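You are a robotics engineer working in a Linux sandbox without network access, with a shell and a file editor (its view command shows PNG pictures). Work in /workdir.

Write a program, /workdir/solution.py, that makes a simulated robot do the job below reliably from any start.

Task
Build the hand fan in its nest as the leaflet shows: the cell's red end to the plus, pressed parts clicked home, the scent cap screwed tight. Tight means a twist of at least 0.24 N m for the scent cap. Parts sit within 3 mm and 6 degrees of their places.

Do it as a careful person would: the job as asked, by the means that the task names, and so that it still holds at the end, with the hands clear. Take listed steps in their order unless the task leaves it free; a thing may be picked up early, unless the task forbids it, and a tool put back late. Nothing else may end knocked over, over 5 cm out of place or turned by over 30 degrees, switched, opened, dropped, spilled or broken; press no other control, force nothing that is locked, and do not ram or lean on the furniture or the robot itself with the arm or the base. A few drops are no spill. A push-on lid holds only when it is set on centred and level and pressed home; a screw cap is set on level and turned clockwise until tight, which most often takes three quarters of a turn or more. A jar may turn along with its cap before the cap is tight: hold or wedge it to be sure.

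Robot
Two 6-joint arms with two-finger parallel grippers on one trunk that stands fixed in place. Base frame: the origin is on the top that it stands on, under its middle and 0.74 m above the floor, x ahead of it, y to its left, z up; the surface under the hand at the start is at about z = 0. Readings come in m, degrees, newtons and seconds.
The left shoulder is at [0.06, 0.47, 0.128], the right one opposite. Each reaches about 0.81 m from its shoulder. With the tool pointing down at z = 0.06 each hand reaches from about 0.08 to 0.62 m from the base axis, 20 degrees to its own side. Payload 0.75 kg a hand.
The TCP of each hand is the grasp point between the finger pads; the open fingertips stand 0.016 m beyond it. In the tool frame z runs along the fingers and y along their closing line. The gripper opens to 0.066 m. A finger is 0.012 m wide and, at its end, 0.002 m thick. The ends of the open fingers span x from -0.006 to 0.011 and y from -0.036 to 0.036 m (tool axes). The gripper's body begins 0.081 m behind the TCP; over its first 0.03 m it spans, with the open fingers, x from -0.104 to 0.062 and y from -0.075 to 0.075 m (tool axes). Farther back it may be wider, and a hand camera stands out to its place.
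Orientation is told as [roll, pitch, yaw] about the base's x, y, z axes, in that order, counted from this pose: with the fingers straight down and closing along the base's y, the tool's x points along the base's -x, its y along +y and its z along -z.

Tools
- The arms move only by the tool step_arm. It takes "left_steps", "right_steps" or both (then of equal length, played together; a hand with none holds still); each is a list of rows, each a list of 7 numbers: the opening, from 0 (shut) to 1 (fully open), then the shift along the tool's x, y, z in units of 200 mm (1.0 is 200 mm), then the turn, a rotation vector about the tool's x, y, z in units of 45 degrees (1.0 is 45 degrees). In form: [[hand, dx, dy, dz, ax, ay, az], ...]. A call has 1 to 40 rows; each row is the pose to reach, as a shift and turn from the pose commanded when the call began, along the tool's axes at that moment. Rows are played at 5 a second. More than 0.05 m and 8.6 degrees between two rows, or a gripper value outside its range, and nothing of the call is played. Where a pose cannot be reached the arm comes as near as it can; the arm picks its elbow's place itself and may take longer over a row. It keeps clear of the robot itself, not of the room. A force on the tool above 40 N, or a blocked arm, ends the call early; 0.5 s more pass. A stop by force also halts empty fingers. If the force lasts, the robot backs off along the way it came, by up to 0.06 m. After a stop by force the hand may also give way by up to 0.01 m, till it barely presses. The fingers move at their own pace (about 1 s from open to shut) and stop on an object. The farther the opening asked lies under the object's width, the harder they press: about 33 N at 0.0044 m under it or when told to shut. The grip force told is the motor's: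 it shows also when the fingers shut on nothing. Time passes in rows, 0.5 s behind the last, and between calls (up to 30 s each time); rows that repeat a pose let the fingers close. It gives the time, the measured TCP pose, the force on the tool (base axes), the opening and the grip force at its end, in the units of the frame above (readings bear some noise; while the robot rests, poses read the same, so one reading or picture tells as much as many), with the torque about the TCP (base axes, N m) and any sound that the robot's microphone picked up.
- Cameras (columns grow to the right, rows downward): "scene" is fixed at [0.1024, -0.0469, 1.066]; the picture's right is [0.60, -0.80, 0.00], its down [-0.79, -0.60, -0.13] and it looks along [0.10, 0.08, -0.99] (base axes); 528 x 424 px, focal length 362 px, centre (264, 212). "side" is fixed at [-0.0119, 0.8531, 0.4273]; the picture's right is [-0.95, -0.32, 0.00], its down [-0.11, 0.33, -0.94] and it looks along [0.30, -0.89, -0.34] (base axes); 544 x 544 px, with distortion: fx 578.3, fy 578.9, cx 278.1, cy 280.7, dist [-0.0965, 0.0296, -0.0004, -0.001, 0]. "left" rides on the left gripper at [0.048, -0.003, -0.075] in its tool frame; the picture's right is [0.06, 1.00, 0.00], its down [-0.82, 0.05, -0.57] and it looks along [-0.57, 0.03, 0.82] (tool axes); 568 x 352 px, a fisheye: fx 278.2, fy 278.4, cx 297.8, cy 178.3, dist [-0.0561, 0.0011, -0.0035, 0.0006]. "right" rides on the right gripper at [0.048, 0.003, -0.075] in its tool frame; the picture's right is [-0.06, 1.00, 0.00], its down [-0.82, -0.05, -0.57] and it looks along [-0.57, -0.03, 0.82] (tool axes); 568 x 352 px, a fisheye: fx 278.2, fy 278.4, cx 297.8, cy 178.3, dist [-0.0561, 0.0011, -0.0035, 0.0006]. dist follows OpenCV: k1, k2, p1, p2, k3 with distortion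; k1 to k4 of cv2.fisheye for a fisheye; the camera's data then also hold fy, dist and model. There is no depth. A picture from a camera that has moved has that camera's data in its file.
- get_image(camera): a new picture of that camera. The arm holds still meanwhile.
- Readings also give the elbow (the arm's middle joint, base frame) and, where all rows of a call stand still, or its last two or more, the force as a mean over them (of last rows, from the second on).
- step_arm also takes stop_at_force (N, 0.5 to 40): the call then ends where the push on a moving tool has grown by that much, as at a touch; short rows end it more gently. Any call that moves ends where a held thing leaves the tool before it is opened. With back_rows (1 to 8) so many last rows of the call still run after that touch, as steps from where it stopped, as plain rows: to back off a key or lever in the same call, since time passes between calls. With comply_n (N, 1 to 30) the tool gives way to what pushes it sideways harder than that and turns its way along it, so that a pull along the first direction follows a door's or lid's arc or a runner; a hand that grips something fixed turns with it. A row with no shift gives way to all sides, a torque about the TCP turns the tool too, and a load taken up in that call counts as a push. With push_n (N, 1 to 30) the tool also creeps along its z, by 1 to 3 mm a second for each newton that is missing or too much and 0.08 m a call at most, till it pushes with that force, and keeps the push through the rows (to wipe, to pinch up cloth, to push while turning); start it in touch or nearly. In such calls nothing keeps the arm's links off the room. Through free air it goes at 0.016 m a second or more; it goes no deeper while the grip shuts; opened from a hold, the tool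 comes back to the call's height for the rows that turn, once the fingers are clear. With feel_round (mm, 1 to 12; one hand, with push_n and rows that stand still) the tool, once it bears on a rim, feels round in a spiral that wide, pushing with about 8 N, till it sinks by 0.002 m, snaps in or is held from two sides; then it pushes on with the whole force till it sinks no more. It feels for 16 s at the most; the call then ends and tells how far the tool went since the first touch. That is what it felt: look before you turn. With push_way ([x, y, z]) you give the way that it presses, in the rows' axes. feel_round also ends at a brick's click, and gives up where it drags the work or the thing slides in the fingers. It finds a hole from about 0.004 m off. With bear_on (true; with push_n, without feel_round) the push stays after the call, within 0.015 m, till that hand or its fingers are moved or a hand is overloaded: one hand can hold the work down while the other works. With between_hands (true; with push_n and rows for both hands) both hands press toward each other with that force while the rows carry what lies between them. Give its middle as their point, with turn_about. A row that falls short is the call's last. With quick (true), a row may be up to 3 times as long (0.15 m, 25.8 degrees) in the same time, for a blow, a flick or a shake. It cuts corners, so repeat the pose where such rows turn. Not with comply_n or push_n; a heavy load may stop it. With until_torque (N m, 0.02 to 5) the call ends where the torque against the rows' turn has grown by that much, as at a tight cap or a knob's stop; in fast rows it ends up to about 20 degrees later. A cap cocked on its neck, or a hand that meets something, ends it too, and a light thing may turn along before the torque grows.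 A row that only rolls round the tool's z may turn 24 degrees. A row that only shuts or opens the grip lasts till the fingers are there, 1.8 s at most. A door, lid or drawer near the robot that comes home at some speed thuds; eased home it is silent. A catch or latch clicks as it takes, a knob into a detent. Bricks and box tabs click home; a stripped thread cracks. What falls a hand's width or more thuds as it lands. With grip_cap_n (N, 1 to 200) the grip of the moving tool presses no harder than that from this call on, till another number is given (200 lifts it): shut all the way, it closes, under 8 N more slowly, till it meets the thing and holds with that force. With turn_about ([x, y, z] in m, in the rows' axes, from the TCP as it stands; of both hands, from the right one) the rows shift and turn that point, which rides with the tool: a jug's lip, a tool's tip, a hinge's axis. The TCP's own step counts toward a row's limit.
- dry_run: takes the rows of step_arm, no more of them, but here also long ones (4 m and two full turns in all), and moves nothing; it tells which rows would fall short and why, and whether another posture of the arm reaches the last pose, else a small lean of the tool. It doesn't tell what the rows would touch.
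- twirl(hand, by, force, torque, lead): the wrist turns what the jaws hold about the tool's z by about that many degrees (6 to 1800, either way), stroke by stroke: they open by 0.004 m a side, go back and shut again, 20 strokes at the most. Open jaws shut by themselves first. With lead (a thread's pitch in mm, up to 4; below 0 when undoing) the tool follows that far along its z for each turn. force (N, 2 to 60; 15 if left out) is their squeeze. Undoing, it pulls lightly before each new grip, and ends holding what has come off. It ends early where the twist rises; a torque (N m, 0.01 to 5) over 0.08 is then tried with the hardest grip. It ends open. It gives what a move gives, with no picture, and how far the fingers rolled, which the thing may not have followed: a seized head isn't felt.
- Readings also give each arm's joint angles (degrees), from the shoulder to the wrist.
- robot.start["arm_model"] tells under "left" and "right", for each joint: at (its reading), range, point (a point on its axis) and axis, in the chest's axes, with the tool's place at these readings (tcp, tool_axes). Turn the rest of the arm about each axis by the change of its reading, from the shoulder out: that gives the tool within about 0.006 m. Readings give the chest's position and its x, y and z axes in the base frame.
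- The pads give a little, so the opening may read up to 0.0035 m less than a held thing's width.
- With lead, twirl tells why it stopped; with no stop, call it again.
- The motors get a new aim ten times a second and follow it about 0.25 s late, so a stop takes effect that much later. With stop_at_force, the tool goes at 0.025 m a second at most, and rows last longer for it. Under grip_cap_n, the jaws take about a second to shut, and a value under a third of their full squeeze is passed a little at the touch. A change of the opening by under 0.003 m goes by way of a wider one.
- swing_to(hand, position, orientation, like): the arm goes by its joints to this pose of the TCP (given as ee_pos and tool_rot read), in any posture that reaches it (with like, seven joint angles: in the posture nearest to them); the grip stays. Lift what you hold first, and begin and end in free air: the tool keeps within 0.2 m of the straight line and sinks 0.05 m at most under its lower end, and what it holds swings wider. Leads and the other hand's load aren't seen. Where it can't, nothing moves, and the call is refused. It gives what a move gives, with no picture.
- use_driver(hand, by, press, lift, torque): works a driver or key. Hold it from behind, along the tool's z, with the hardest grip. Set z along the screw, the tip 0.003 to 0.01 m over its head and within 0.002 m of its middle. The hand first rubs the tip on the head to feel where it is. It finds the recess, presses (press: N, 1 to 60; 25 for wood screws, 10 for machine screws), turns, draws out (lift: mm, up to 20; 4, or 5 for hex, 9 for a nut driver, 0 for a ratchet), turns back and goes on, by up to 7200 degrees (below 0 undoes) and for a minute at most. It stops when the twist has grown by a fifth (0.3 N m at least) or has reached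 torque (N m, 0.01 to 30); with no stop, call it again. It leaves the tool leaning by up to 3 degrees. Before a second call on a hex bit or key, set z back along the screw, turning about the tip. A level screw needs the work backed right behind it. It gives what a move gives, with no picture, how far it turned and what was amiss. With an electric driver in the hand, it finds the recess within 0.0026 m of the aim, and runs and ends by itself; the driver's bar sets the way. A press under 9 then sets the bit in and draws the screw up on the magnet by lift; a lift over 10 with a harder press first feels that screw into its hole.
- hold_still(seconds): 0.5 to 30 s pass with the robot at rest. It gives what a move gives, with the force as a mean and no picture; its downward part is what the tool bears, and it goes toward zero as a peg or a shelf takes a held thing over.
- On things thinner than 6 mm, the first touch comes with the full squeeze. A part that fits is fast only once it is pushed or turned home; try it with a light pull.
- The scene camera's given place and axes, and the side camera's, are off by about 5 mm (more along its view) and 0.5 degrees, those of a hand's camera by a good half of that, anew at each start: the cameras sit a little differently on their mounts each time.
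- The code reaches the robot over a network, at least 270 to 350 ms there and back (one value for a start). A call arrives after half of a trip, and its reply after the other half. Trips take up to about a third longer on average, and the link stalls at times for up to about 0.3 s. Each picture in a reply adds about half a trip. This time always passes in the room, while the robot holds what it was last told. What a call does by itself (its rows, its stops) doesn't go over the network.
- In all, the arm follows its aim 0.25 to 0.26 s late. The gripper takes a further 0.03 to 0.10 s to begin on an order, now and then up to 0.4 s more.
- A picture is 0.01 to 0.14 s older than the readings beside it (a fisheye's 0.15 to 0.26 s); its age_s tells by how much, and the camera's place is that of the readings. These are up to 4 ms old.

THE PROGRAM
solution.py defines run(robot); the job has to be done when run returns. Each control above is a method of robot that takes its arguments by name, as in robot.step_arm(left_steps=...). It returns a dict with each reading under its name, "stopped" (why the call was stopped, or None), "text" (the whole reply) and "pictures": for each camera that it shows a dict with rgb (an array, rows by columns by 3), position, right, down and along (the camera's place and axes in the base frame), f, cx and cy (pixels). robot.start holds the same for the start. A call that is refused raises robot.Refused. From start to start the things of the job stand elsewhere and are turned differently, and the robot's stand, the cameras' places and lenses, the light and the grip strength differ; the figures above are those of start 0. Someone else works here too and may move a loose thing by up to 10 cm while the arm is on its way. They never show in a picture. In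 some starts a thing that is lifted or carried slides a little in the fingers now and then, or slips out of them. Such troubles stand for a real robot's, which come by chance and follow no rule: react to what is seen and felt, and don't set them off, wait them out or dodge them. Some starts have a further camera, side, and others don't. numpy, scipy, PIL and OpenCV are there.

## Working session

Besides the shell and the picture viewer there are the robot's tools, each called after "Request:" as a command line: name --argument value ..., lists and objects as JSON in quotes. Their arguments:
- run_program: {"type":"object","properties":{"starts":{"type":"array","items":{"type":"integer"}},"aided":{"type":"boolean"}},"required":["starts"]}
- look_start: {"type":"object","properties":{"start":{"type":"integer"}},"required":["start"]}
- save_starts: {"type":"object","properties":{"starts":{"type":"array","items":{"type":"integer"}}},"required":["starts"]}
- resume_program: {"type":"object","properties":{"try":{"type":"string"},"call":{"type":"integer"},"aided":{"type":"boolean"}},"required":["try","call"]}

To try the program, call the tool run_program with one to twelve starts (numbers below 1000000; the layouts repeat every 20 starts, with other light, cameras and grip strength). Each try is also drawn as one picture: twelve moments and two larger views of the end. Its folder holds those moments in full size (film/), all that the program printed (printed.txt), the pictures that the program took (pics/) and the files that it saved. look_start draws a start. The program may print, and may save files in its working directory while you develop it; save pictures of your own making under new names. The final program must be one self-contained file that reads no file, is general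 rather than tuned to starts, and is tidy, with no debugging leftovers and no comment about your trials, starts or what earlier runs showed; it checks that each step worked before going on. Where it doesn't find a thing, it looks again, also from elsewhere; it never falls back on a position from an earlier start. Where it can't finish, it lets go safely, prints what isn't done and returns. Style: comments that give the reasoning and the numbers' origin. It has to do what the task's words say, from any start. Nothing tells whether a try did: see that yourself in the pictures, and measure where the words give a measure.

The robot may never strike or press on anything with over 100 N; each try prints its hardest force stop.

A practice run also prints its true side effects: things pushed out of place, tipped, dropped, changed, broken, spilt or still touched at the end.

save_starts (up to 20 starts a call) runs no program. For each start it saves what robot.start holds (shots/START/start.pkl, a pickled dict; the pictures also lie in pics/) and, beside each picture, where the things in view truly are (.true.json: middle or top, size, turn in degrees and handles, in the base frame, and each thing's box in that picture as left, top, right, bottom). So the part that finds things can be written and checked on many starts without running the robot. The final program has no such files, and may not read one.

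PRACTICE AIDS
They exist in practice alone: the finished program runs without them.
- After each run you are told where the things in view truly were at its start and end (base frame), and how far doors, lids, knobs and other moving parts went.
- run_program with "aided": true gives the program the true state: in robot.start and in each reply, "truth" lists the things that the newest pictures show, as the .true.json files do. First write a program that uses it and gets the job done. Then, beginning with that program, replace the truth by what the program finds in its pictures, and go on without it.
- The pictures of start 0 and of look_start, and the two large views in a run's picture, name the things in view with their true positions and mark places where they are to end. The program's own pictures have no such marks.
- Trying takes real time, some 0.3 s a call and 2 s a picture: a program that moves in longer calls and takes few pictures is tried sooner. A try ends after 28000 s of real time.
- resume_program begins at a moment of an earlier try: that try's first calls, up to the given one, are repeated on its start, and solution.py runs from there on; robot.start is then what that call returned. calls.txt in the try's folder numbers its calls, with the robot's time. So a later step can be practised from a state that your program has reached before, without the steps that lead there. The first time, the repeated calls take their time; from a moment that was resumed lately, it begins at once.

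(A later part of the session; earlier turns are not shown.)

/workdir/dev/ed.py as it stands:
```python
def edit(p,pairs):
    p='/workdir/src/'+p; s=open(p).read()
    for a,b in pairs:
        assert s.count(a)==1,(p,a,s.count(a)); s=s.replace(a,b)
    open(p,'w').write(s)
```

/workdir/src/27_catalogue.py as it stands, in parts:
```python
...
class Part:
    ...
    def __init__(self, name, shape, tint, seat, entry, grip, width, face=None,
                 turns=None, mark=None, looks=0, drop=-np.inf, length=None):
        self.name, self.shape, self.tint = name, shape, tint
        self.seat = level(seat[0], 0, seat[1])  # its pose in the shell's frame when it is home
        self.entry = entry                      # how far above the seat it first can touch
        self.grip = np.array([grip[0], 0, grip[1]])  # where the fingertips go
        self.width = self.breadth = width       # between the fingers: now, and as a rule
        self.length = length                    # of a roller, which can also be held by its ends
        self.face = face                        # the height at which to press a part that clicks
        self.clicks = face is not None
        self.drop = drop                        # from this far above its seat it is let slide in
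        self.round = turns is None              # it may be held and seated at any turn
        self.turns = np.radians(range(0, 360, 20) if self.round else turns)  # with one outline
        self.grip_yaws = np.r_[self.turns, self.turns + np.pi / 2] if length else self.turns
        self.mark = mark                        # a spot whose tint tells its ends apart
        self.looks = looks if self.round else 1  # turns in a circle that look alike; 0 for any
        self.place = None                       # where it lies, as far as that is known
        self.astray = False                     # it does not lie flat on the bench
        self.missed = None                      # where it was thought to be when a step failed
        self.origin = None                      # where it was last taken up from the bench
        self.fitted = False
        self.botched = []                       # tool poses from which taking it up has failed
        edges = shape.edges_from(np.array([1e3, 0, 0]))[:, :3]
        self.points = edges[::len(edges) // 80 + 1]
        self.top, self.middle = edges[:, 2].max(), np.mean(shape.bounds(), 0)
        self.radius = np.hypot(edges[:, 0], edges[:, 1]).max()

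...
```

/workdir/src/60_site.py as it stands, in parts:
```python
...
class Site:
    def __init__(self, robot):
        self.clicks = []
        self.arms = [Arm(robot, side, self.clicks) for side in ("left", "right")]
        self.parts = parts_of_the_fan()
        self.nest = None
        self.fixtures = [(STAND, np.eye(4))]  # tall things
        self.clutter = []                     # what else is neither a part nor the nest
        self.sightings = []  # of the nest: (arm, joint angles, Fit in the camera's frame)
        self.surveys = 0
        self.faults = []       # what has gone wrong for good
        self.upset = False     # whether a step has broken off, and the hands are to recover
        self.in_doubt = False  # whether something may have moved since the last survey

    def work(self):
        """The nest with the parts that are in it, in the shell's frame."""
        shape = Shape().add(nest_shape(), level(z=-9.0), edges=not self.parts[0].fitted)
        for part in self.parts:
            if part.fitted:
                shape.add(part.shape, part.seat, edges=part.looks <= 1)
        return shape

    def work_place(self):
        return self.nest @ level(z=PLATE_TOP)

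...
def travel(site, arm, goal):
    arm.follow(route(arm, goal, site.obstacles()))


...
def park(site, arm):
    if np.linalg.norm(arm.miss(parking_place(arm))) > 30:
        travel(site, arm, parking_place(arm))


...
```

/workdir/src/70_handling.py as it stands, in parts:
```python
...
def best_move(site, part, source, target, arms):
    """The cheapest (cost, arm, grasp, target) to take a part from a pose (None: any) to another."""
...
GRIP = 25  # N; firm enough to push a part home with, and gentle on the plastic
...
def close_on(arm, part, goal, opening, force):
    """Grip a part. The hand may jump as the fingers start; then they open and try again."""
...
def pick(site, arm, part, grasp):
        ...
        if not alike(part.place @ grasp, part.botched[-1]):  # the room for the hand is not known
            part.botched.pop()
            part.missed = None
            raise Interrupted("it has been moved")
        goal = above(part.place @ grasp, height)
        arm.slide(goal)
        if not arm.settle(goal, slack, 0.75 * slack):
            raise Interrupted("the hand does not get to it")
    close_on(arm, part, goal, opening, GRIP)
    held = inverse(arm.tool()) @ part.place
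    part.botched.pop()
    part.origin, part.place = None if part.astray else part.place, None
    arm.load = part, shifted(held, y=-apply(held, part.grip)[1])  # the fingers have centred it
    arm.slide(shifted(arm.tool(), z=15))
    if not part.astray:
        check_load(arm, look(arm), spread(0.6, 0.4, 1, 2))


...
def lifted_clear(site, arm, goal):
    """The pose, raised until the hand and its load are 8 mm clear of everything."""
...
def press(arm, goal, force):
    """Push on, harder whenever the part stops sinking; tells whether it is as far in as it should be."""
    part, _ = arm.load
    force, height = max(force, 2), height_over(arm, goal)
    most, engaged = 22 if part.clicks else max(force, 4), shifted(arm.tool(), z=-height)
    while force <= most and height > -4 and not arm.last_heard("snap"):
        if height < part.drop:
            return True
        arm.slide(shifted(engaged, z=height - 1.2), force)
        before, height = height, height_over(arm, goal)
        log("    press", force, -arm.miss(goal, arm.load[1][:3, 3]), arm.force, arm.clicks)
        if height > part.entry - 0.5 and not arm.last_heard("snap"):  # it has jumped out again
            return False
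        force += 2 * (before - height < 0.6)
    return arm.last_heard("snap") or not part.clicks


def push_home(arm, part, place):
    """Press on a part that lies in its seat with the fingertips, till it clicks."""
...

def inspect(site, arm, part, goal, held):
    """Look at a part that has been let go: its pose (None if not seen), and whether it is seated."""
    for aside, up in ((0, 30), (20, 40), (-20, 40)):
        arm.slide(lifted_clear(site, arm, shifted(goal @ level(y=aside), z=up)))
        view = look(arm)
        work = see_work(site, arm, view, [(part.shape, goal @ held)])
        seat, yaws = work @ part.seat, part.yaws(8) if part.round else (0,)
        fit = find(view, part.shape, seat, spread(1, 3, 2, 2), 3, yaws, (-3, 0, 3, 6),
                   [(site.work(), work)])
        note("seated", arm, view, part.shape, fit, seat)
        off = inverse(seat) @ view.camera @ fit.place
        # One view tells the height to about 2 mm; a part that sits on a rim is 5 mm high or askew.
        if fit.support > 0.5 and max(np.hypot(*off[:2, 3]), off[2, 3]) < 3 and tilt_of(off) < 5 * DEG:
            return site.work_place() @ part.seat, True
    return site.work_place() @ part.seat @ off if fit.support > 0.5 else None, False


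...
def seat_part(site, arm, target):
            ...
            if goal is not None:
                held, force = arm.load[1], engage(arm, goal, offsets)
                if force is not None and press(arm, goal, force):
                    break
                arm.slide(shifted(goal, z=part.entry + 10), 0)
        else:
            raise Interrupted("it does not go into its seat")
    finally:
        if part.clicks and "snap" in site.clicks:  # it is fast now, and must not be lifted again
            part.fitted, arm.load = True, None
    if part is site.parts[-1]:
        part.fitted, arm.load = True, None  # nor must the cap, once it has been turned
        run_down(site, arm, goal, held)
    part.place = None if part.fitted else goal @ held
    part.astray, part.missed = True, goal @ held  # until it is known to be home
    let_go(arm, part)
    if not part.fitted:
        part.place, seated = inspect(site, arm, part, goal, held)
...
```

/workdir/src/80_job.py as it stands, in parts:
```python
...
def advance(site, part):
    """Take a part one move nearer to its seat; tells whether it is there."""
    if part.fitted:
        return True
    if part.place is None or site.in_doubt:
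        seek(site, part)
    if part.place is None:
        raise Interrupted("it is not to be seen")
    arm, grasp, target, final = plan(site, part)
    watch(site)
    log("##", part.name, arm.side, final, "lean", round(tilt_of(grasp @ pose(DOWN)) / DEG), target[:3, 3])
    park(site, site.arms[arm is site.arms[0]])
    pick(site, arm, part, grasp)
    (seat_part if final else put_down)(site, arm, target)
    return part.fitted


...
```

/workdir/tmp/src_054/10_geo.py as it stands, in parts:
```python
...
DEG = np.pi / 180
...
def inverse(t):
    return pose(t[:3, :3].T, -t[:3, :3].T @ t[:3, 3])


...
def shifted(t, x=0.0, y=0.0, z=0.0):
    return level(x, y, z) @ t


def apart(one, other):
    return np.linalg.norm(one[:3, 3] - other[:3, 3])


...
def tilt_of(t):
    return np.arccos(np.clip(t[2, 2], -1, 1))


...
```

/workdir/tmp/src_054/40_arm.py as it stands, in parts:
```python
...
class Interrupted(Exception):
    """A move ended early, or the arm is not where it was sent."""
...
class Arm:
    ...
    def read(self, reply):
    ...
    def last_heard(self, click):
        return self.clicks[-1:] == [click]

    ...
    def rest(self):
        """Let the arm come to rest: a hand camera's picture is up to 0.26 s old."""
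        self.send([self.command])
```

```bash
cd /workdir; cat src/65_survey.py src/67_stray.py src/75_cap.py
```

```text
# --------------------------------------------------------------------------------------
# The survey: a map of the bench from the hand cameras, and what lies where on it.
# --------------------------------------------------------------------------------------

class Map:
    """The bench from above, 2.5 mm to a cell, each cell mostly from the camera nearest to it."""

    CORNER, SIZE, CELL = np.array([-20.0, -700.0]), (320, 540), 2.5

    def __init__(self, views):
        self.views = views
        self.points = np.dstack([*(np.indices(self.SIZE) * self.CELL + self.CORNER[:, None, None]),
                                 np.full(self.SIZE, 10.0)]).astype(np.float32)
        total, weights = 0, 1e-12
        for view in views:
            points = np.float32(apply(inverse(view.camera), self.points))
            inward = np.minimum(cv2.distanceTransform(view.usable, cv2.DIST_L2, 3), 12)
            weight = (sample(inward, view.lens.project(points)) * (points[..., 2] > 0)
                      * (300 / np.linalg.norm(points, axis=2)) ** 12)
            total, weights = total + view.tints(points) * weight[..., None], weights + weight
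        self.tints = np.float32(total / weights[..., None])
        # The mat's own sheen takes it up to 0.7 of the straight way to grey.
        red, blue = self.tints[..., 0] / GREY[0], self.tints[..., 1] / GREY[1]
        self.unknown = (red > 0.7) | (np.abs(blue - red) > 0.45)

    def explain(self, shape, place):
        """Strike a thing that has been found off the map."""
        gap = shape.distance(apply(inverse(place), self.points[self.unknown]) * (1, 1, 0.8))
        self.unknown[self.unknown] = gap > 3

    def matches(self, shape, like, yaws, count):
        """The (merit, pose) pairs at which a shape covers most likeness with bare mat around it."""
        half = int(np.linalg.norm(np.abs(shape.bounds()).max(0)[:2]) / self.CELL) + 6
        x, y = (np.indices((2 * half + 1,) * 2).reshape(2, -1) - half) * self.CELL
        gap = np.min([shape.distance(np.c_[x, y, 0 * x + z]) for z in (1, 5, 10, 16)], 0)
        gap = np.float32(gap.reshape(2 * half + 1, -1))
        merits = []
        for yaw in yaws:
            turned = cv2.warpAffine(gap, cv2.getRotationMatrix2D((half, half), yaw / DEG, 1),
                                    gap.shape, borderValue=99)
            inside, around = (cv2.filter2D(np.float32(layer), -1, np.float32(zone / zone.sum()))
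                              for layer, zone in ((like, turned <= 0),
                                                  (self.unknown, (turned > 4) & (turned < 11))))
            merits.append(inside - around)
        merit, best = np.max(merits, 0), np.argmax(merits, 0)
        peaks = np.argwhere((merit >= cv2.dilate(merit, np.ones((11, 11)))) & (merit > 0.1))
        peaks = sorted(map(tuple, peaks), key=lambda cell: -merit[cell])[:count]
        return [(merit[cell], level(*self.points[cell][:2], 0, yaws[best[cell]])) for cell in peaks]

    def likeness(self, tint):
        like = np.zeros(self.SIZE)
        like[self.unknown] = likeness(self.tints[self.unknown], tint)
        return like

    def views_of(self, shape, place):
        """The two views that show most of a shape from nearest by."""
        def worth(view):
            points = apply(inverse(view.camera) @ place, shape.edges[:, :3])
            return view.shows(points).mean() ** 2 / np.linalg.norm(points.mean(0))
        return sorted(self.views, key=worth, reverse=True)[:2]


def likeness(tints, tint):
    """From 0 to 1, how well tints match a part's; a sheen may wash out half of its colour."""
    washed = np.r_[np.add(tint[:2], GREY) / 2, tint[2]]
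    return np.max([np.exp(-0.5 * (((tints - shade) / (0.14, 0.14, 0.4)) ** 2).sum(-1))
                   for shade in np.linspace(tint, washed, 3)], 0)


class Clutter:
    """Whatever else is on the mat, taken to be 30 mm tall. It serves as a Shape for clearance."""

    def __init__(self, bench):
        # What sticks out by under 10 mm is the parallax of something known.
        taken = cv2.morphologyEx(np.uint8(bench.unknown), cv2.MORPH_OPEN, np.ones((5, 5)))
        self.gap = np.minimum(cv2.distanceTransform(1 - taken, cv2.DIST_L2, 5) * Map.CELL, 99)

    def bounds(self):
        return np.r_[Map.CORNER, 0], np.r_[Map.CORNER + np.multiply(Map.SIZE, Map.CELL), 30]

    def distance(self, points):
        cells = (points[:, 1::-1] - Map.CORNER[::-1]) / Map.CELL
        return np.hypot(sample(self.gap, cells), np.maximum(points[:, 2] - 30, 0))


def turned_right(part, sightings):
    """Of the turns that give a part the same outline, the one that its mark bears out.

    `sightings` are (view, the part's pose in that view's frame).
    """
    if part.mark is None:
        return np.eye(4)
    spot, weights = part.mark
    patch = spot + 1.5 * np.array([(0, 0, 0), (1, 0, 0), (-1, 0, 0), (0, 1, 0), (0, -1, 0)])

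    def evidence(yaw):
        values = []
        for view, place in sightings:
            place = place @ level(yaw=yaw)
            seen = view.shows(apply(place, patch)) & ~part.shape.hides(patch, inverse(place)[:3, 3])
            values += list(view.tints(apply(place, patch))[seen] @ weights)
        return np.mean(values or [0])
    log("      mark", part.name, np.array([evidence(yaw) for yaw in part.turns]))
    return level(yaw=max(part.turns, key=evidence))


def identify(bench, part):
    """Where a part lies: the match on the map that its edges in the pictures bear out best."""
    # Much else on the bench is grey, so a grey part has to fit better than a coloured one.
    best = 0.75 + 0.5 * likeness(np.r_[GREY, part.tint[2]], part.tint), None
    for merit, place in bench.matches(part.shape, bench.likeness(part.tint), part.yaws(10), 5):
        if merit + 1 < best[0]:
            break
        views = bench.views_of(part.shape, place)
        ray = place[:3, 3] - views[0].camera[:3, 3]  # the map is drawn 10 mm above the bench
        place = shifted(place, *ray[:2] / ray[2] * min(0, np.median(part.points[:, 2]) - 10))
        place = place @ turned_right(part, [(view, inverse(view.camera) @ place) for view in views])
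        yaws = np.radians([-12, -6, -3, 0, 3, 6, 12] if part.looks else [0])
        fits = [find(view, part.shape, place, spread(5, 3, 1, 5), 9 + part.radius / 12, yaws)
                for view in views]
        view, fit = max(zip(views, fits), key=lambda pair: pair[1].support)
        log("     ", part.name, "merit %.2f" % merit, place[:2, 3], np.array([f.support for f in fits]))
        if merit + fit.support > best[0] and fit.support > 0.4:
            seen = view.camera @ fit.place
            turn = turned_right(part, [(view, fit.place) for view, fit in zip(views, fits)])
            best = merit + fit.support, level(*seen[:2, 3], 0, yaw_of(seen)) @ turn
    return best[1]


def locate_nest(bench):
    """The nest's pose, from pictures whose cameras may yet be some degrees off; or None."""
    shape, yaws = nest_shape(), np.radians([-12, -8, -4, 0, 4, 8, 12])
    for _, place in bench.matches(shape, bench.likeness(GREY + (0.65,)), yaws * 2, 6):
        for view in bench.views_of(shape, place):
            fit = find(view, shape, place, spread(10, 10, 3, 3), 40, yaws, (-16, 0, 16))
            log("      nest", place[:2, 3], fit.support, fit.count)
            if fit.support > 0.6 and fit.count > 150:
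                seen = view.camera @ fit.place
                return level(*seen[:2, 3], 0, yaw_of(seen))
    return None


def tall_things(bench, nest):
    """The leaflet, as the widest straight foot behind the nest, and the wall behind the bench."""
    ahead = bench.points[..., 0] - nest[0, 3]
    wall = bench.unknown[:, np.abs(bench.points[0, :, 1]) < 450].mean(1) > 0.9
    wall = bench.points[wall & (ahead[:, 0] > 150), 0, 0].min(initial=1000)
    foot = bench.matches(Shape().box(0, 16, -212, 212, 0, 20),
                         bench.unknown & (ahead > 0) & (bench.points[..., 0] < wall - 40)
                         & (np.abs(bench.points[..., 1] - nest[1, 3]) < 400),
                         np.radians(np.arange(-12, 12.1, 1.5)), 1)
    return [(leaflet_shape(), place) for _, place in foot] + [
        (Shape().box(wall, wall + 200, -900, 900, 0, 900), np.eye(4))]


# The tool's x, y and lean for a hand's pictures: from 215 mm up they cover its half of the bench.
SURVEY = ((220, 330, -24), (180, 130, -15), (300, 110, -10), (350, 120, 8),
          (390, 380, 20), (370, 390, 2), (320, 370, -12))


def survey(site):
    """Pictures of the whole bench as (arm, joint angles, view), each time from other places."""
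    shift = ((0, 0, 0), (-30, 45, 0), (0, -35, -25))[site.surveys % 3]
    site.surveys += 1
    shots = []
    for arm in site.arms:
        park(site, arm)
    for arm in site.arms:
        arm.opening = FULL_OPENING
        for x, y, lean in SURVEY:
            place = np.add((x, y, 215), shift) * (1, arm.sign, 1)
            travel(site, arm, pose(pointing(0, lean * DEG), place))
            shots.append((arm, arm.q.copy(), look(arm)))
            note("survey", arm, shots[-1][2], None, None, None)
        park(site, arm)
    return shots


def take_stock(site, shots):
    """Note where the loose parts and everything else lie."""
    for arm, q, view in shots:
        view.camera = arm.tool(q) @ arm.mount  # with the joints' zero errors as now known
    bench = Map([view for _, _, view in shots])
    bench.explain(site.work(), site.work_place())
    site.fixtures = [(STAND, np.eye(4))] + tall_things(bench, site.nest)
    for part in site.parts:
        if not part.fitted:
            # One that is not made out may still be there, and a close-up tells its place better.
            found = identify(bench, part) if part.place is None or not part.astray else None
            if found is not None and (part.place is None or apart(found, part.place) > 8):
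                part.place, part.astray = found, False
            log("   found", part.name, None if part.place is None else (part.place[:2, 3], round(yaw_of(part.place) / DEG)))
            if part.place is not None:
                bench.explain(part.shape, part.laid_flat(part.place))
    site.clutter, site.in_doubt = [(Clutter(bench), np.eye(4))], False
    return bench


def set_up(site):
    """Find the nest, calibrate both arms on it, and find the parts."""
    for arm in site.arms:
        if not arm.in_step:
            arm.swing(arm.posture(parking_place(arm)))
        park(site, arm)
        calibrate_camera(arm)
        arm.zero_error = np.zeros(6)
    shots = survey(site)
    bench = Map([view for _, _, view in shots])
    site.nest, site.sightings = locate_nest(bench), []
    if site.nest is None:
        raise Interrupted("it is not to be seen")
    site.fixtures = [(STAND, np.eye(4))] + tall_things(bench, site.nest)
    for arm in site.arms:
        sight_nest(site, arm)
        park(site, arm)
    take_stock(site, shots)
    return True


# --------------------------------------------------------------------------------------
# A part that has fallen may lean on something or lie on its side. It is sought in space.
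# --------------------------------------------------------------------------------------

def edge_layers(view, slack):
    """For eight directions, how clear an edge with that normal lies within `slack` px."""
    blurred = cv2.GaussianBlur(view.image, (0, 0), 0.9)
    dx, dy = (cv2.Sobel(blurred, cv2.CV_32F, *order) / 8 for order in ((1, 0), (0, 1)))
    full = np.sqrt((dx ** 2 + dy ** 2).sum(2)) + 1e-6
    for angle in np.arange(8) * np.pi / 8:
        share = np.linalg.norm(dx * np.cos(angle) + dy * np.sin(angle), axis=2) / full
        layer = np.float32(share ** 8 * full / (full + 10) * view.usable)
        yield cv2.blur(cv2.dilate(layer, np.ones((slack, slack))), (slack, slack))


def attitudes(part):
    """Rotations some 12 degrees apart. Only a small part can come to lie on its side."""
    for tilt, yaw in itertools.product(np.radians(range(0, 97 if part.radius < 30 else 49, 12)),
                                       part.yaws(12)):
        ways = np.linspace(0, 2 * np.pi, int(30 * np.sin(tilt)) + 1, endpoint=False)
        for way in (0.5 * np.pi, -0.5 * np.pi) if part.length else ways:
            yield level(yaw=yaw) @ pose(rotation_of([tilt * np.cos(way), tilt * np.sin(way), 0]))


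def guesses(part, views, near, known):
    """Poses within 60 mm of `near` at which a part meets most edges and its own colour.

    What the views show is spread through a block of cells, so that for each attitude a sum of
    shifted slices of the block rates all places at once.
    """
    low, high = part.shape.bounds()
    size = np.linalg.norm(high - low) / 2
    cell = max(1.2, size / 16)
    rim, counts = int(size / cell) + 2, (np.array([120, 120, 80]) / (2 * cell)).astype(int)
    corner = np.r_[near[:2] - 60, 4]
    block = corner + (np.moveaxis(np.indices(2 * counts + 2 * rim), 0, -1) - rim) * cell
    taken = block[..., 2] < -2
    for shape, place in known:
        if clearance(block[::8, ::8, ::8].reshape(-1, 3), [(shape, place)]) < 20:
            gaps = shape.distance(apply(inverse(place), block.reshape(-1, 3)))
            taken |= gaps.reshape(taken.shape) < -1
    colour, layers = -2.0 * np.float32(taken), []
    for view in views:
        points = np.float32(apply(inverse(view.camera), block))
        pixels = view.lens.project(points)
        colour += likeness(view.tints(points), part.tint) * view.shows(points) / len(views)
        layers.append([sample(layer, pixels) for layer in edge_layers(view, int(2.6 * cell))])
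    flesh = np.array(list(itertools.product(*np.linspace(low, high, 13).T)))
    flesh = flesh[part.shape.distance(flesh) < 0]
    flesh = flesh[np.linspace(0, len(flesh) - 1, 23).astype(int)]

    def under(volume, offset):
        x, y, z = np.round(offset / cell).astype(int) + rim
        return volume[x::2, y::2, z::2][:counts[0], :counts[1], :counts[2]]
    found = []
    for attitude in attitudes(part):
        attitude = attitude @ level(*-part.middle)
        merit = 0.25 * sum(under(colour, point) for point in apply(attitude, flesh)) / len(flesh)
        for view, volumes in zip(views, layers):
            place = inverse(view.camera) @ shifted(attitude, *near[:2], 20)
            edges = part.shape.edges_from(inverse(place)[:3, 3])
            edges = edges[::len(edges) // 70 + 1]
            edges = edges[~part.shape.hides(edges[:, :3], inverse(place)[:3, 3])]
            normals = view.trace(edges, place)[1]
            ways = np.round(np.arctan2(normals[:, 1], normals[:, 0]) * 8 / np.pi).astype(int) % 8
            merit += sum(under(volumes[way], point) for way, point
                         in zip(ways, apply(attitude, edges[:, :3]))) / len(edges) / len(views)
        best = np.unravel_index(merit.argmax(), merit.shape)
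        found.append((merit[best], shifted(attitude, *(corner + 2 * cell * np.array(best)))))
    return [place for _, place in sorted(found, key=lambda pair: -pair[0])[:20]]


def agreed(part, views, place, screens):
    """Fit a part in one view after the other; returns the mean support, and the pose."""
    covariance = spread(3, 3, 6, 6)
    for reaches in ((7, 5, 4), (4, 3, 2), (2, 2)):
        supports = []
        for view in views:
            back = inverse(view.camera)
            fit = view.refine(part.shape, back @ place, back @ place, covariance,
                              [(shape, back @ other) for shape, other in screens], reaches)
            place, supports = view.camera @ fit.place, supports + [fit.support]
            covariance = fit.covariance + spread(0.6, 0.6, 0.2 * reaches[0], 0.2 * reaches[0])
    return np.mean(supports), place


def look_closer(site, part, near):
    """A part's pose from close-ups of the place `near`; None if it is not about there."""
    views = []
    for arm in sorted(site.arms, key=lambda arm: np.linalg.norm(arm.chain.shoulder - near)):
        if len(views) < 3:
            for goal in itertools.islice(viewpoints(site, arm, np.r_[near[:2], 30], 175), 3):
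                travel(site, arm, goal)
                views.append(look(arm))
                note("close " + part.name, arm, views[-1], None, None, level(*near))
            park(site, arm)
    if len(views) < 2:
        return None
    work = [(site.work(), site.work_place())]
    known = work + [(other.shape, other.place) for other in site.parts
                    if other.place is not None and other is not part]
    support, place = max((agreed(part, views, guess, work)
                          for guess in guesses(part, views, near, known)), key=lambda pair: pair[0])
    log("  closer", near, "sup %.2f" % support, apply(place, part.middle), "tilt %.0f" % (tilt_of(place) / DEG), truth(arm))
    if support < 0.64:  # other things' edges lend up to 0.6
        return None
    return place @ turned_right(part, [(view, inverse(view.camera) @ place) for view in views])


def seek(site, part):
    """Survey the bench. If a part is missing, or seems to lie where it was missed, look closer."""
    bench = take_stock(site, survey(site))
    if part.place is not None and (part.missed is None or apart(part.place, part.missed) > 15):
        return
    hunches = [place for place in (part.place, part.missed) if place is not None][:1]
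    hunches += [place for _, place
                in bench.matches(part.shape, bench.likeness(part.tint), part.yaws(10), 2)]
    for hunch in hunches:
        place = look_closer(site, part, apply(hunch, part.middle))
        if place is not None:
            part.astray = place[2, 3] > 5 or tilt_of(place) * part.radius > 2.5
            part.place = place if part.astray else part.laid_flat(place)
            bench.explain(part.shape, part.laid_flat(place))
            site.clutter = [(Clutter(bench), np.eye(4))]
            return


# --------------------------------------------------------------------------------------
# The scent cap.
# --------------------------------------------------------------------------------------

TIGHT = 0.24   # N m, as the task asks
CAP_GRIP = 27  # N; the fingers then slip at 0.3 to 0.45 N m, which spares the thread


def twist_on(arm, count=1):
    """N m about the vertical against a clockwise turn, from the wrist's last motor alone."""
    axis, readings = arm.tool()[:3, 2], [arm.torque]
    for _ in range(count - 1):
        arm.rest()
        readings.append(arm.torque)
    return np.mean(readings, 0) @ axis / axis[2]


def regrip(arm, cap, at, start, end):
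    """Open, go back round the cap and grip it again; returns the wrist's own friction."""
    arm.jaws(cap.width + 11)
    path = [arm.q]
    for angle in np.linspace(start, end + 5, int(abs(end - start) / 7) + 2):
        path.append(arm.near(at(angle), path[-1]))
    arm.follow(path[1:], 0)
    arm.slide(at(end))
    friction = twist_on(arm, 3)
    if not arm.settle(at(end), 0.8, 0.7):
        raise Interrupted("the hand does not get to the cap")
    close_on(arm, cap, at(end), cap.width + 11, CAP_GRIP)
    if arm.last_heard("pop"):  # a jerk has unsnapped the grille: press it home by the cap
        arm.bear_down(at(end), 22, -4)
    return friction


def turn_cap(arm, goal, force=3):
    """Turn at whatever height the cap has come to, bearing down: a pull would unsnap the grille."""
    arm.slide(shifted(goal, z=np.clip(-arm.miss(goal)[2] - 0.3, -2.5, 4)), force)


def run_down(site, arm, goal, held):
    """Turn the cap that has been set on, stroke by stroke, until it binds."""
    cap, obstacles = site.parts[-1], site.obstacles()

    def at(angle):
        return shifted(goal @ held, z=1.5) @ level(yaw=angle * DEG) @ inverse(held)

    def is_free(angle):
        return strain(arm, at(angle)) < 6 and body_room(at(angle), obstacles) > 15
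    low, high = (15 * way * len(list(itertools.takewhile(is_free, way * np.arange(15, 61, 15))))
                 for way in (-1, 1))
    angle, friction, binding = 0, np.inf, 0
    for turned in range(0, 900, 15):  # the thread is two turns long
        if angle <= low:
            angle, friction = high, regrip(arm, cap, at, angle, high)
        angle -= 15
        turn_cap(arm, at(angle))
        binding = binding + 1 if twist_on(arm) - friction > 0.11 else 0
        log("    turn", turned, angle, "%.2f %.2f" % (twist_on(arm), friction), -arm.miss(at(angle)), arm.width, arm.clicks)
        if binding == 4:  # from the first binding to the thread's end it is about 30 degrees
            break


def brace_pose(work, yaw, roll):
    """Shut fingers, leaning far over, with their tips on the near side of the grille.

    They bear 9 mm inside the edge of the shell's foot, so that they cannot tip it.
    """
    rotation = pointing(yaw, 55 * DEG) @ rotation_of([0, 0, roll])
    rim = apply(work, (0, 0, 44)) - apply(level(yaw=yaw), (26, 0, 0))
    return pose(rotation, rim - rotation @ FINGERTIP)


def face_to_face(site, cap):
    """(turner, its grasp, helper, its yaw and roll) for two hands that lean in from opposite sides.

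    At leans of 25 and 55 degrees the hands stay 29 mm apart through a stroke of 40 degrees.
    """
    work, obstacles, choices = site.work_place(), site.obstacles(), []
    for turner, helper in (site.arms, site.arms[::-1]):
        for yaw, roll in itertools.product(np.radians(range(0, 360, 10)), (90 * DEG, -90 * DEG)):
            brace = brace_pose(work, yaw + np.pi, roll)
            cost = strain(helper, brace)
            if cost == np.inf:
                continue
            grasp = cap.grasp(yaw - yaw_of(work), 25 * DEG)
            ends = [work @ cap.seat @ level(yaw=turn * DEG) @ grasp for turn in (-20, 20)]
            room = min(body_room(tool, obstacles) for tool in ends + [brace])
            cost += max(strain(turner, end) for end in ends) + (max(0, 30 - room) / 10) ** 2
            cost += (25 * DEG / helper.posture(brace)[4]) ** 2  # a straight wrist is singular
            if room > 10:
                choices.append((cost, turner, grasp, helper, yaw + np.pi, roll))
    if not choices or min(choice[0] for choice in choices) == np.inf:
        raise Interrupted("the two hands cannot both get at the cap")
    return min(choices, key=lambda choice: choice[0])[1:]


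def hold_grille(site, helper, yaw, roll):
    """Bring the shut fingers down on the grille's rim till they stop; returns where they came from."""
    helper.opening = 0.0
    away = shifted(brace_pose(site.work_place(), yaw, roll) @ level(z=-60), z=10)
    travel(site, helper, away)
    brace = brace_pose(see_work(site, helper, look(helper)), yaw, roll)
    helper.slide(shifted(brace, z=6))
    helper.settle(shifted(brace, z=6), 1, 1)
    if abs(helper.bear_down(brace, 18, -6)) > 5:
        raise Interrupted("the other hand does not find the grille's rim")
    log("  helper", -helper.miss(brace), helper.force)
    return away


def stroke(arm, at, move):
    """Turn the hand clockwise through 40 degrees; the mean twist over the last 30 of them."""
    twists = []
    for angle in range(15, -21, -5):
        move(arm, at(angle))
        twists.append(twist_on(arm))
    return np.mean(twists[1:])


def flick(arm, at):
    """The same stroke in 0.4 s: slipping fast, the pads give about half as much twist again."""
    path = [arm.near(at(angle)) for angle in (0, -20, -20)]
    arm.follow(path, 1, quick=True)


def tighten(site):
    """The grille turns in the shell at about the twist asked for, so the other hand holds it."""
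    cap = site.parts[-1]
    turner, grasp, helper, yaw, roll = face_to_face(site, cap)
    log("## tighten", turner.side, np.degrees([yaw, roll]))
    park(site, helper)
    turner.opening = cap.width + 11
    travel(site, turner, shifted(site.work_place() @ cap.seat @ grasp, z=22))
    place = see_work(site, turner, look(turner)) @ cap.seat

    def at(angle):
        return place @ level(yaw=angle * DEG) @ grasp

    def twist():
        regrip(turner, cap, at, -20, 20)
        return stroke(turner, at, lambda arm, goal: arm.slide(goal, 1)) - friction
    turner.slide(at(0))
    turner.slide(at(20))
    friction = stroke(turner, at, Arm.slide)  # with open fingers, the twist read is the wrist's own
    away = hold_grille(site, helper, yaw, roll)
    for _ in range(22):  # enough for the whole thread
        reached = twist()
        log("  stroke", "%.2f %.2f" % (reached, friction), turner.clicks, truth(turner))
        if reached > 0.18:  # it binds
            break
    for _ in range(3):
        if reached > TIGHT + 0.06:  # by twice the error of the reading
            break
        regrip(turner, cap, at, -20, 20)
        flick(turner, at)
        reached = max(reached, twist())
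        log("  stroke after flick", "%.2f %.2f" % (reached, friction), turner.clicks, truth(turner))
    turner.slide(at(-18), 1)  # unwind the wrist
    turner.jaws(cap.width + 11)
    helper.slide(shifted(helper.tool(), z=10), 0)
    helper.slide(away)
    park(site, helper)
    turner.slide(shifted(turner.tool(), z=25), 0)
    log("  end", truth(turner))
    if turner.last_heard("pop"):
        raise Interrupted("the grille has come loose")
    if reached < TIGHT:
        raise Interrupted(f"it took a twist of only about {reached:.2f} N m")
    return True
```

```bash
cd /workdir; cp -r src tmp/src_056; grep -n "def apart" -A4 src/10_geo.py; cat dev/ed.py; cat tmp/fake.py; cat dev/h.py; cat dev/final.py
```

```text
58:def apart(one, other):
59-    return np.linalg.norm(one[:3, 3] - other[:3, 3])
60-
61-
62-def yaw_of(t):
def edit(p,pairs):
    p='/workdir/src/'+p; s=open(p).read()
    for a,b in pairs:
        assert s.count(a)==1,(p,a,s.count(a)); s=s.replace(a,b)
    open(p,'w').write(s)
# kinematic dry run of the planner over the saved layouts
exec(open('/workdir/dev/lib.py').read())
import types
VERB='-v' in sys.argv
LINES=[]
def log(*a):
    if VERB: print(*a)
    LINES.append(a)
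def checkpoint(*a,**k): pass
def truth(*a): return ''
def trace(*a): pass
def watch(*a): pass
def follow(self,path,force=None,**o):
    for q in path:
        if force is None and self.load is not None and len(path)>3:
            P=apply(self.tool(q)@self.load[1],self.load[0].points); w=np.linalg.norm(apply(self.tool(q)@self.load[1],(0,0,0))[:2]-apply(SITE.work_place()@self.load[0].seat,(0,0,0))[:2])
            P[:,2]=5; EXP.append((self.load[0].name,clearance(P,SITE.obstacles()),w))
        if force is None and SITE is not None:
            c=clearance(apply(self.tool(q),HAND_BODY),SITE.fixtures[-2:]); self.least=min(getattr(self,'least',99),c)
    self.q=np.array(path[-1]); self.calls=getattr(self,'calls',0)+1
Arm.follow=follow
def jaws(self,o,**k): self.opening=o; self.width=o if o>0 else CUR[0].width-1
Arm.jaws=jaws; Arm.rest=lambda s:None
def swing(self,q): self.q=q; self.in_step=True
Arm.swing=swing
CUR=[None]
def look(arm): return None
def measure(*a,**k): part=[x for x in a if isinstance(x,Part)][0]; CUR[0]=part; return part.place
def check_load(*a,**k): return True
def see_work(site,*a,**k): return site.work_place()
def engage(arm,goal,*a): arm.slide(goal); arm.clicks.append('snap'); return 2
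def press(*a): return True
def inspect(*a): return None,True
Arm.bear_down=lambda s,g,*a: s.slide(g,0) or 0
def held_as_seen(*a): return None,0
def twist_on(arm,count=1): return 0. if count>1 or arm.opening else .4
SITE=None; EXP=[]
if '-old' in sys.argv: bare_way=lambda *a: []
def layout(s):
    T={}
    for f in glob.glob(f'/workdir/shots/{s}/pics/*.true.json'):
        d=json.load(open(f)); d=d['things'] if isinstance(d,dict) else d
        for t in d: T[t['name']]=t
    r=types.SimpleNamespace(start=pickle.load(open(f'/workdir/shots/{s}/start.pkl','rb'))); site=Site(r)
    lx,ly=np.array(T['hand fan leaflet']['centre'][:2])*1000
    ring=(round((lx-180)/50)*50,round((ly+10)/50)*50-10); site.nest=level(*ring)
    for p in site.parts: p.place=true_place(T[p.name])
    for n,t in T.items():
        if n not in PARTS and 'leaflet' not in n:
            a,b,h=np.array(t['size'])*1000; site.fixtures.append((Shape().box(-a/2,a/2,-b/2,b/2,0,30),level(*np.array(t['centre'][:2])*1000,0,t['yaw']*DEG)))
    site.fixtures+=[(leaflet_shape(),level(lx,ly,0,(T['hand fan leaflet']['yaw']+90)*DEG)@level(-102)),(Shape().box(ring[0]+272,ring[0]+500,-900,900,0,900),np.eye(4))]
    for a in site.arms: a.q=a.posture(parking_place(a)); a.mount=pose(np.eye(3),(48,0,-75)); a.in_step=True
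    return site
def take_stock(*a): raise SystemError('lost')
def survey(*a): pass
if __name__=='__main__':
  for s in [int(a) for a in sys.argv[1:] if a[0]!='-'] or range(20):
    SITE=site=layout(s); LINES.clear(); t=time.time()
    try:
        for part in site.parts: persist(site,part.name,partial(advance,part=part),4)
        tighten(site); res='ok'
    except (Interrupted,SystemError) as e: res='FAIL %s'%e
    moves=[l for l in LINES if l[0]=='##']
    print(s,site.nest[:2,3],res,' '.join('%s%s%s%d'%(l[1].split()[-1][:3],'' if l[3] else '~',l[2][0].upper(),l[5]) for l in moves),[l[1:] for l in LINES if l[0]=='## tighten'],'room',[round(getattr(a,'least',99)) for a in site.arms],'%.0fs'%(time.time()-t),flush=True)
  E=np.array([e[1:] for e in EXP if e[0]!='front shell' and e[2]>40]); print('rows',len(E),'over',(E[:,0]<3).mean(),'near',(E[:,0]<10).mean())


import pickle, os, time, traceback
VIEWS = []; TRUTH = {}; SITE = []
LOG = open('notes.txt', 'w', buffering=1)
def log(*a): print(*a, file=LOG)
class Counting:
    def __init__(s, robot, n=0):
        s._r, s.n, s.start, s.Refused, s.last = robot, n, robot.start, robot.Refused, []
    def __getattr__(s, k):
        f = getattr(s._r, k)
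        def g(**kw):
            s.n += 1
            r = f(**kw)
            if k == 'get_image' and 'truth' in r:
                s.last = r['truth']['things'] if isinstance(r['truth'], dict) else r['truth']
                for t in s.last: TRUTH[t["name"]] = t
            extra = [l for l in r.get("text", "").splitlines() if ": " in l and l.split(":")[0].replace("left_","").replace("right_","") not in KNOWN]
            if (extra or r.get("stopped")) and k != "get_image": log("   [%d]" % s.n, k, r.get("stopped"), extra)
            return r
        return g
KNOWN = {"left joints allow a turn about the tool's z of","right joints allow a turn about the tool's z of","time","ee_pos","tool_rot","force","torque","width","grasp_force","joint angles","elbow","chest position","chest axes","mean force"}
def brief(t): return "%s %s y%d t%d" % (t["name"][-6:], np.round(np.array(t["centre"]) * 1000).astype(int), t["yaw"], t["tilt"])
def truth(arm):
    if not TRUTH: return ""
    arm.robot.get_image(camera=arm.side)
    todo = [p.name for p in SITE[0].parts if not p.fitted][:1] or ["scent cap", "back grille"]
    return [brief(t) for t in arm.robot.last if t["name"] in todo]
def note(name, arm, view, shape, fit, expected):
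    VIEWS.append(dict(name=name, side=arm.side, rgb=view.rgb, lens=view.lens.__dict__, usable=np.packbits(view.usable), camera=view.camera, place=fit and fit.place, q=arm.q.copy(), mount=arm.mount, width=arm.width, expected=expected, call=arm.robot.n, truth=arm.robot.last, tool=arm.tool(), load=arm.load and (arm.load[0].name, arm.load[1]), fitted=[p.fitted for p in SITE[0].parts]))
    if fit is None: return
    d = to_twist(inverse(expected) @ view.camera @ fit.place) * [1,1,1,57.3,57.3,57.3]
    todo = [p.name for p in SITE[0].parts if not p.fitted][:1]
    log("  v%d %s %s sup %.2f n %d" % (len(VIEWS)-1, arm.side[0], name, fit.support, fit.count), d, *[brief(t) for t in arm.robot.last if t["name"] in todo and name not in ("nest", "work")])
def checkpoint(site, part, **more):
    tag = part if isinstance(part, str) else "done%d" % site.parts.index(part)
    st = dict(arms=[{k: v for k, v in a.__dict__.items() if k not in ("robot", "reply", "chain", "load", "clicks")} for a in site.arms], loads=[a.load and (site.parts.index(a.load[0]), a.load[1]) for a in site.arms],
              parts=[(p.place, p.fitted, p.seat) for p in site.parts], nest=site.nest, start={k: v for k, v in site.arms[0].robot.start.items() if k != "pictures"},
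              fixtures=[(type(s).__name__, s.__dict__, p) for s, p in site.fixtures + site.clutter], n=site.arms[0].robot.n, more=more, surveys=site.surveys,
              sightings=[(a.side, q, f.__dict__) for a, q, f in site.sightings])
    pickle.dump(st, open("state_%s.pkl" % tag, "wb")); log("== checkpoint", tag, "call", st["n"])
def load(robot, path):
    st = pickle.load(open(path, "rb")); r = Counting(robot, st["n"]); r.start = st["start"]
    site = Site(r)
    for a, d, l in zip(site.arms, st["arms"], st["loads"]): a.__dict__.update(d); a.load = l and (site.parts[l[0]], l[1])
    for p, (place, fitted, seat) in zip(site.parts, st["parts"]): p.place, p.fitted = place, fitted
    site.nest, site.surveys, site.fixtures = st["nest"], st["surveys"], []
    for kind, d, p in st["fixtures"]:
        s = object.__new__(globals()[kind]); s.__dict__.update(d); site.fixtures.append((s, p))
    site.sightings = [(site.arms[side == "right"], q, Fit(**f)) for side, q, f in st["sightings"]]
    return site, st["more"]
_init = Site.__init__
def _site_init(self, robot): _init(self, robot); SITE[:] = [self]
Site.__init__ = _site_init
job = run
def run(robot):
    np.set_printoptions(suppress=True, linewidth=190, precision=2, legacy="1.25"); t0 = time.process_time()
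    try: main(robot)
    except Exception: log(traceback.format_exc()); print("CRASH", traceback.format_exc()[-300:])
    finally: pickle.dump(VIEWS, open("views.pkl", "wb")); log("cpu", time.process_time() - t0)
TRACE = []
_slide = Arm.slide
def _traced(self, goal, force=None):
    try: _slide(self, goal, force)
    finally: TRACE.append((self.robot.n, force, -self.miss(goal), self.force.copy(), np.degrees(self.learnt[:3]).ravel()))
Arm.slide = _traced
def trace(n=8):
    for t in TRACE[-n:]: log("      ~", *t)
SEEN = {}
def watch(site):
    if not TRUTH: return
    r = site.arms[0].robot; r.get_image(camera="scene")
    for t in r.last:
        c = np.array(t["centre"]) * 1000; o = SEEN.get(t["name"]); part = [p for p in site.parts if p.name == t["name"]]
        mine = part and getattr(part[0], "origin", None) is not getattr(part[0], "_seen", None)
        if part: part[0]._seen = part[0].origin
        if o is not None and not mine and "long" not in t["name"] and (np.abs(c - o[0]).max() > 1.5 + 1.5 * bool(part) or abs(t["tilt"] - o[1]) > 2): log("!m", t["name"], o[0], "->", c, "tilt", t["tilt"])
        SEEN[t["name"]] = c, t["tilt"]
import glob,re,subprocess,sys
s=open('/workdir/src/00_doc.txt').read()+''.join(open(f).read() for f in sorted(glob.glob('/workdir/src/[1-8]*.py')))
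s=''.join(l for l in s.splitlines(True) if not re.match(r'\s*(log|note|checkpoint|watch|trace)\(',l))
out=sys.argv[1] if sys.argv[1:] else '/workdir/solution.py'
open(out,'w').write(s.rstrip()+'\n'); compile(s,'s','exec')
assert not re.search(r'\b(log|note|checkpoint|watch|trace|truth)\(',re.sub(r'np\.log|def trace|self\.trace','',s))
print(len(s.splitlines()),'lines; long:',[i+1 for i,l in enumerate(s.splitlines()) if len(l)>100])
```

```bash
cd /workdir; cat > tmp/e1.py <<'EOF'
exec(open('/workdir/dev/ed.py').read())
edit('70_handling.py',[
('''def inspect(site, arm, part, goal, held):
    """Look at a part that has been let go: its pose (None if not seen), and whether it is seated."""
''','''def inspect(site, arm, part, goal, held):
    """See that a part which has been let go is in its seat; returns the seat as this arm has it."""
    # One view tells the height to about 3 mm; a part that sits on a rim is 5 mm high or askew.
    # One that clicks need only be centred and level, as the click will tell the rest.
    highest = part.entry + 2 if part.clicks else 3.5
    part.inspected = True
'''),
('''        # One view tells the height to about 2 mm; a part that sits on a rim is 5 mm high or askew.
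        if fit.support > 0.5 and max(np.hypot(*off[:2, 3]), off[2, 3]) < 3 and tilt_of(off) < 5 * DEG:
            return site.work_place() @ part.seat, True
    return site.work_place() @ part.seat @ off if fit.support > 0.5 else None, False
''','''        part.place = site.work_place() @ part.seat @ off if fit.support > 0.5 else None
        if (part.place is not None and np.hypot(*off[:2, 3]) < 3.3 and off[2, 3] < highest
                and tilt_of(off) < 5 * DEG):
            return seat
    raise Interrupted("it is not home")


def finish(site, arm, part, goal, held):
    """Check a part that has been let go, and press it home if it has yet to click."""
    seat = goal @ held if part.fitted else inspect(site, arm, part, goal, held)
    for _ in range(3):
        if part.clicks and not arm.last_heard("snap"):
            push_home(arm, part, seat)
    if part.clicks and not site.is_fast(part):
        raise Interrupted("it does not click")
    part.place, part.fitted = None, True
    if part.clicks and arm.last_heard("pop"):
        site.faults.append(f"pressing home what has come loose under the {part.name}")


def revisit(site, part):
    """Go back to a part that has left the fingers at its seat: it may well have dropped in."""
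    lift = part.entry / 2
    seat = site.work_place() @ shifted(part.seat, z=lift)
    _, arm, grasp, target = best_move(site, part, None, seat, site.arms)
    part.inspected = True
    if arm is None:
        raise Interrupted("neither hand can reach its seat")
    park(site, site.other(arm))
    arm.opening, goal = part.width + 7, shifted(target @ grasp, z=-lift)
    travel(site, arm, lifted_clear(site, arm, shifted(goal, z=40)))
    finish(site, arm, part, goal, inverse(grasp))
'''),
('''    part, _ = arm.load
    site.clicks.clear()
''','''    part, _ = arm.load
'''),
('''        if part.clicks and "snap" in site.clicks:  # it is fast now, and must not be lifted again
''','''        if site.is_fast(part):  # it must not be lifted again
'''),
('''    if not part.fitted:
        part.place, seated = inspect(site, arm, part, goal, held)
        if not seated:
            raise Interrupted("it is not home")
    for _ in range(3):
        if part.clicks and not arm.last_heard("snap"):
            push_home(arm, part, goal @ held)
    if part.clicks and "snap" not in site.clicks:
        raise Interrupted("it does not click")
    part.place, part.fitted = None, True
    if part.clicks and arm.last_heard("pop"):
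        site.faults.append(f"pressing home what has come loose under the {part.name}")
''','''    finish(site, arm, part, goal, held)
'''),
('''    close_on(arm, part, goal, opening, GRIP)
    held =''','''    close_on(arm, part, goal, opening, GRIP)
    if site.is_fast(part):
        raise Interrupted("it has clicked home under the fingers")
    held ='''),
])
edit('60_site.py',[
('''        self.clicks = []
''','''        self.clicks = []      # what has been heard since the work on the present part began
        self.in_work = None   # that part
'''),
('''    def work(self):
''','''    def other(self, arm):
        return self.arms[arm is self.arms[0]]

    def is_fast(self, part):
        return part.clicks and "snap" in self.clicks

    def work(self):
'''),
])
edit('27_catalogue.py',[
('''        self.fitted = False
''','''        self.inspected = False                  # the last try ended with a look at it in its seat
        self.fitted = False
''')])
edit('67_stray.py',[('support < 0.64:  # other things\' edges lend up to 0.6','support < 0.6:  # other things\' edges lend up to so much')])
edit('80_job.py',[
('''    if part.fitted:
        return True
    if part.place is None or site.in_doubt:
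''','''    if site.in_work is not part:
        site.in_work = part
        site.clicks.clear()
    last = part.missed if part.place is None else part.place
    if part.fitted or site.is_fast(part):
        part.place, part.fitted = None, True
    elif (last is not None and not part.inspected
          and apart(last, site.work_place() @ part.seat) < part.entry + 5):
        revisit(site, part)
    else:
        part.inspected = False
        carry(site, part)
    return part.fitted


def carry(site, part):
    """Bring a part into its seat, or first to a better place on the bench."""
    if part.place is None or site.in_doubt:
'''),
('''    park(site, site.arms[arm is site.arms[0]])
''','''    park(site, site.other(arm))
'''),
('''    (seat_part if final else put_down)(site, arm, target)
    return part.fitted
''','''    (seat_part if final else put_down)(site, arm, target)
'''),
])
EOF
python3 tmp/e1.py; cat src/80_job.py | sed -n 36,75p; cat dev/exp_drop2.py; cat dev/mk.py; ls dev
```

```text
            print(f"{name}: {why}")
            log("!!", name, why, truth(site.arms[0]), truth(site.arms[1]), trace(8 * ("get to" in str(why)) or 1))
    return False


def advance(site, part):
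    """Take a part one move nearer to its seat; tells whether it is there."""
    if site.in_work is not part:
        site.in_work = part
        site.clicks.clear()
    last = part.missed if part.place is None else part.place
    if part.fitted or site.is_fast(part):
        part.place, part.fitted = None, True
    elif (last is not None and not part.inspected
          and apart(last, site.work_place() @ part.seat) < part.entry + 5):
        revisit(site, part)
    else:
        part.inspected = False
        carry(site, part)
    return part.fitted


def carry(site, part):
    """Bring a part into its seat, or first to a better place on the bench."""
    if part.place is None or site.in_doubt:
        seek(site, part)
    if part.place is None:
        raise Interrupted("it is not to be seen")
    arm, grasp, target, final = plan(site, part)
    watch(site)
    log("##", part.name, arm.side, final, "lean", round(tilt_of(grasp @ pose(DOWN)) / DEG), target[:3, 3])
    park(site, site.other(arm))
    pick(site, arm, part, grasp)
    (seat_part if final else put_down)(site, arm, target)


def withdraw(site):
    for arm in site.arms:
        park(site, arm)
    return True
def true_place(t):
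    p=level(t['centre'][0]*1000,t['centre'][1]*1000,0,(t['yaw']+(0 if 'impeller' in t['name'] else 90))*DEG)
    return p@level(52.5) if t['name']=='front shell' else p
def upright(p):
    t=TRUTH[p.name]; return (t['tilt']<3 or 'cell' in p.name) and t['centre'][2]*1000<p.top/2+2.5
def drop(site,part,mode,rng):
    arm,grasp,target,final=plan(site,part); park(site,site.arms[arm is site.arms[0]]); pick(site,arm,part,grasp)
    held=arm.load[1]; here=arm.tool()@held
    if mode=='work' and not final: put_down(site,arm,target); return drop(site,part,mode,rng)
    if mode=='work':
        side=np.sign(arm.sign*1.); end=shifted(target,z=part.entry/2+10); begin=shifted(end,0,side*(65+min(part.radius,35)))
        stop=shifted(end,0,side*rng.uniform(0,55)); what='work'
        travel(site,arm,lifted_clear(site,arm,begin@inverse(held)))
        goal=lifted_clear(site,arm,shifted(stop,z=max(0,50-stop[2,3]))@inverse(held))
    else:
        V=[p for p in site.parts if p is not part and p.place is not None and upright(p)]
        V.sort(key=lambda p:apart(p.place,here)); goal=None
        for v in V:
            a=rng.uniform(0,6.28); d=rng.uniform(0.2,1)*(min(v.radius,35)+min(part.radius,30))
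            g=shifted(arm.tool(),*(v.place[:2,3]+d*np.array([np.cos(a),np.sin(a)])-here[:2,3]),50-here[2,3])
            if strain(arm,g)<3 and body_room(g,site.obstacles())>20: goal=g; what=v.name; break
        if goal is None: put_back(site,arm); return True
    path=route(arm,goal,site.obstacles()); arm.follow(path[:-1] or path); arm.opening=part.width+8; arm.load=None
    arm.follow(path[-1:]); arm.jaws(part.width+8); at=(goal@held)[:3,3]
    arm.slide(shifted(arm.tool(),z=25)); arm.opening=66
    park(site,arm); arm.robot.get_image(camera='scene')
    t=TRUTH[part.name]; c=np.array(t['centre'])*1000
    log('DROP',part.name,'on',what,'from',at.round(),'moved',(c-at)[:2].round(),'z',c[2].round(),'tilt',t['tilt'],'OK' if upright(part) else 'BAD',
        [(p.name,TRUTH[p.name]['tilt']) for p in site.parts if p is not part and p.place is not None and not upright(p)])
    if upright(part) and rng.random()<0.8:
        part.place=true_place(t); return True
    part.missed=goal@held; site.upset=True
    return False
def to_bench(site,part):
    if part.place is None or site.in_doubt: seek(site,part)
    if part.place is None: raise Interrupted('not seen')
    if part.astray:
        arm,grasp,target,final=plan(site,part); log('## stray',part.name,arm.side,'lean',round(tilt_of(grasp@pose(DOWN))/DEG),part.width_in(grasp))
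        park(site,site.arms[arm is site.arms[0]]); pick(site,arm,part,grasp); put_down(site,arm,target); park(site,arm)
    site.arms[0].robot.get_image(camera='scene'); t=TRUTH[part.name]
    log('RESULT',brief(t),'OK' if upright(part) else 'BAD',part.place[:3,3]); return True
def main(robot):
    robot=Counting(robot); site=Site(robot); rng=np.random.default_rng(int(robot.start['pictures']['scene']['rgb'].sum()))
    persist(site,'s',set_up,3); checkpoint(site,'done-1'); k0=int(rng.integers(1,8)); building=True; bad=0
    for k,part in enumerate(site.parts):
        try:
            if site.upset: recover(site)
            for mode in (['work'] if building and k>=k0 else [])+['victim']*(k>=k0):
                if part.place is None or site.in_doubt: break
                if not drop(site,part,mode,rng):
                    bad+=1; ok=persist(site,part.name,partial(to_bench,part=part),3) and (upright(part) or 'pad' in part.name)
                    if not ok: log('RESULT FAIL',brief(TRUTH[part.name])); building=False; break
            if bad>=5: break
            if building and k<10: building=persist(site,part.name,partial(advance,part=part),4)
        except Interrupted as e:
            log('!!',e); site.upset=True
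import sys,glob
s=''.join(open(f).read() for f in sorted(glob.glob('/workdir/src/[1-8]*.py')))
s+=open('/workdir/dev/h.py').read()
s+=open(sys.argv[1]).read() if sys.argv[1:] else 'def main(robot): job(Counting(robot))\n'
open('/workdir/solution.py','w').write(s);compile(s,'s','exec')
arm0.py
ed.py
edge.py
exp.py
exp_board.py
exp_cap.py
exp_cap2.py
exp_drop.py
exp_drop2.py
exp_grip.py
exp_hand.py
exp_pole.py
exp_settle.py
exp_settle2.py
exp_settle3.py
exp_small.py
exp_steps.py
exp_t.py
final.py
geo.py
h.py
lib.py
mk.py
```

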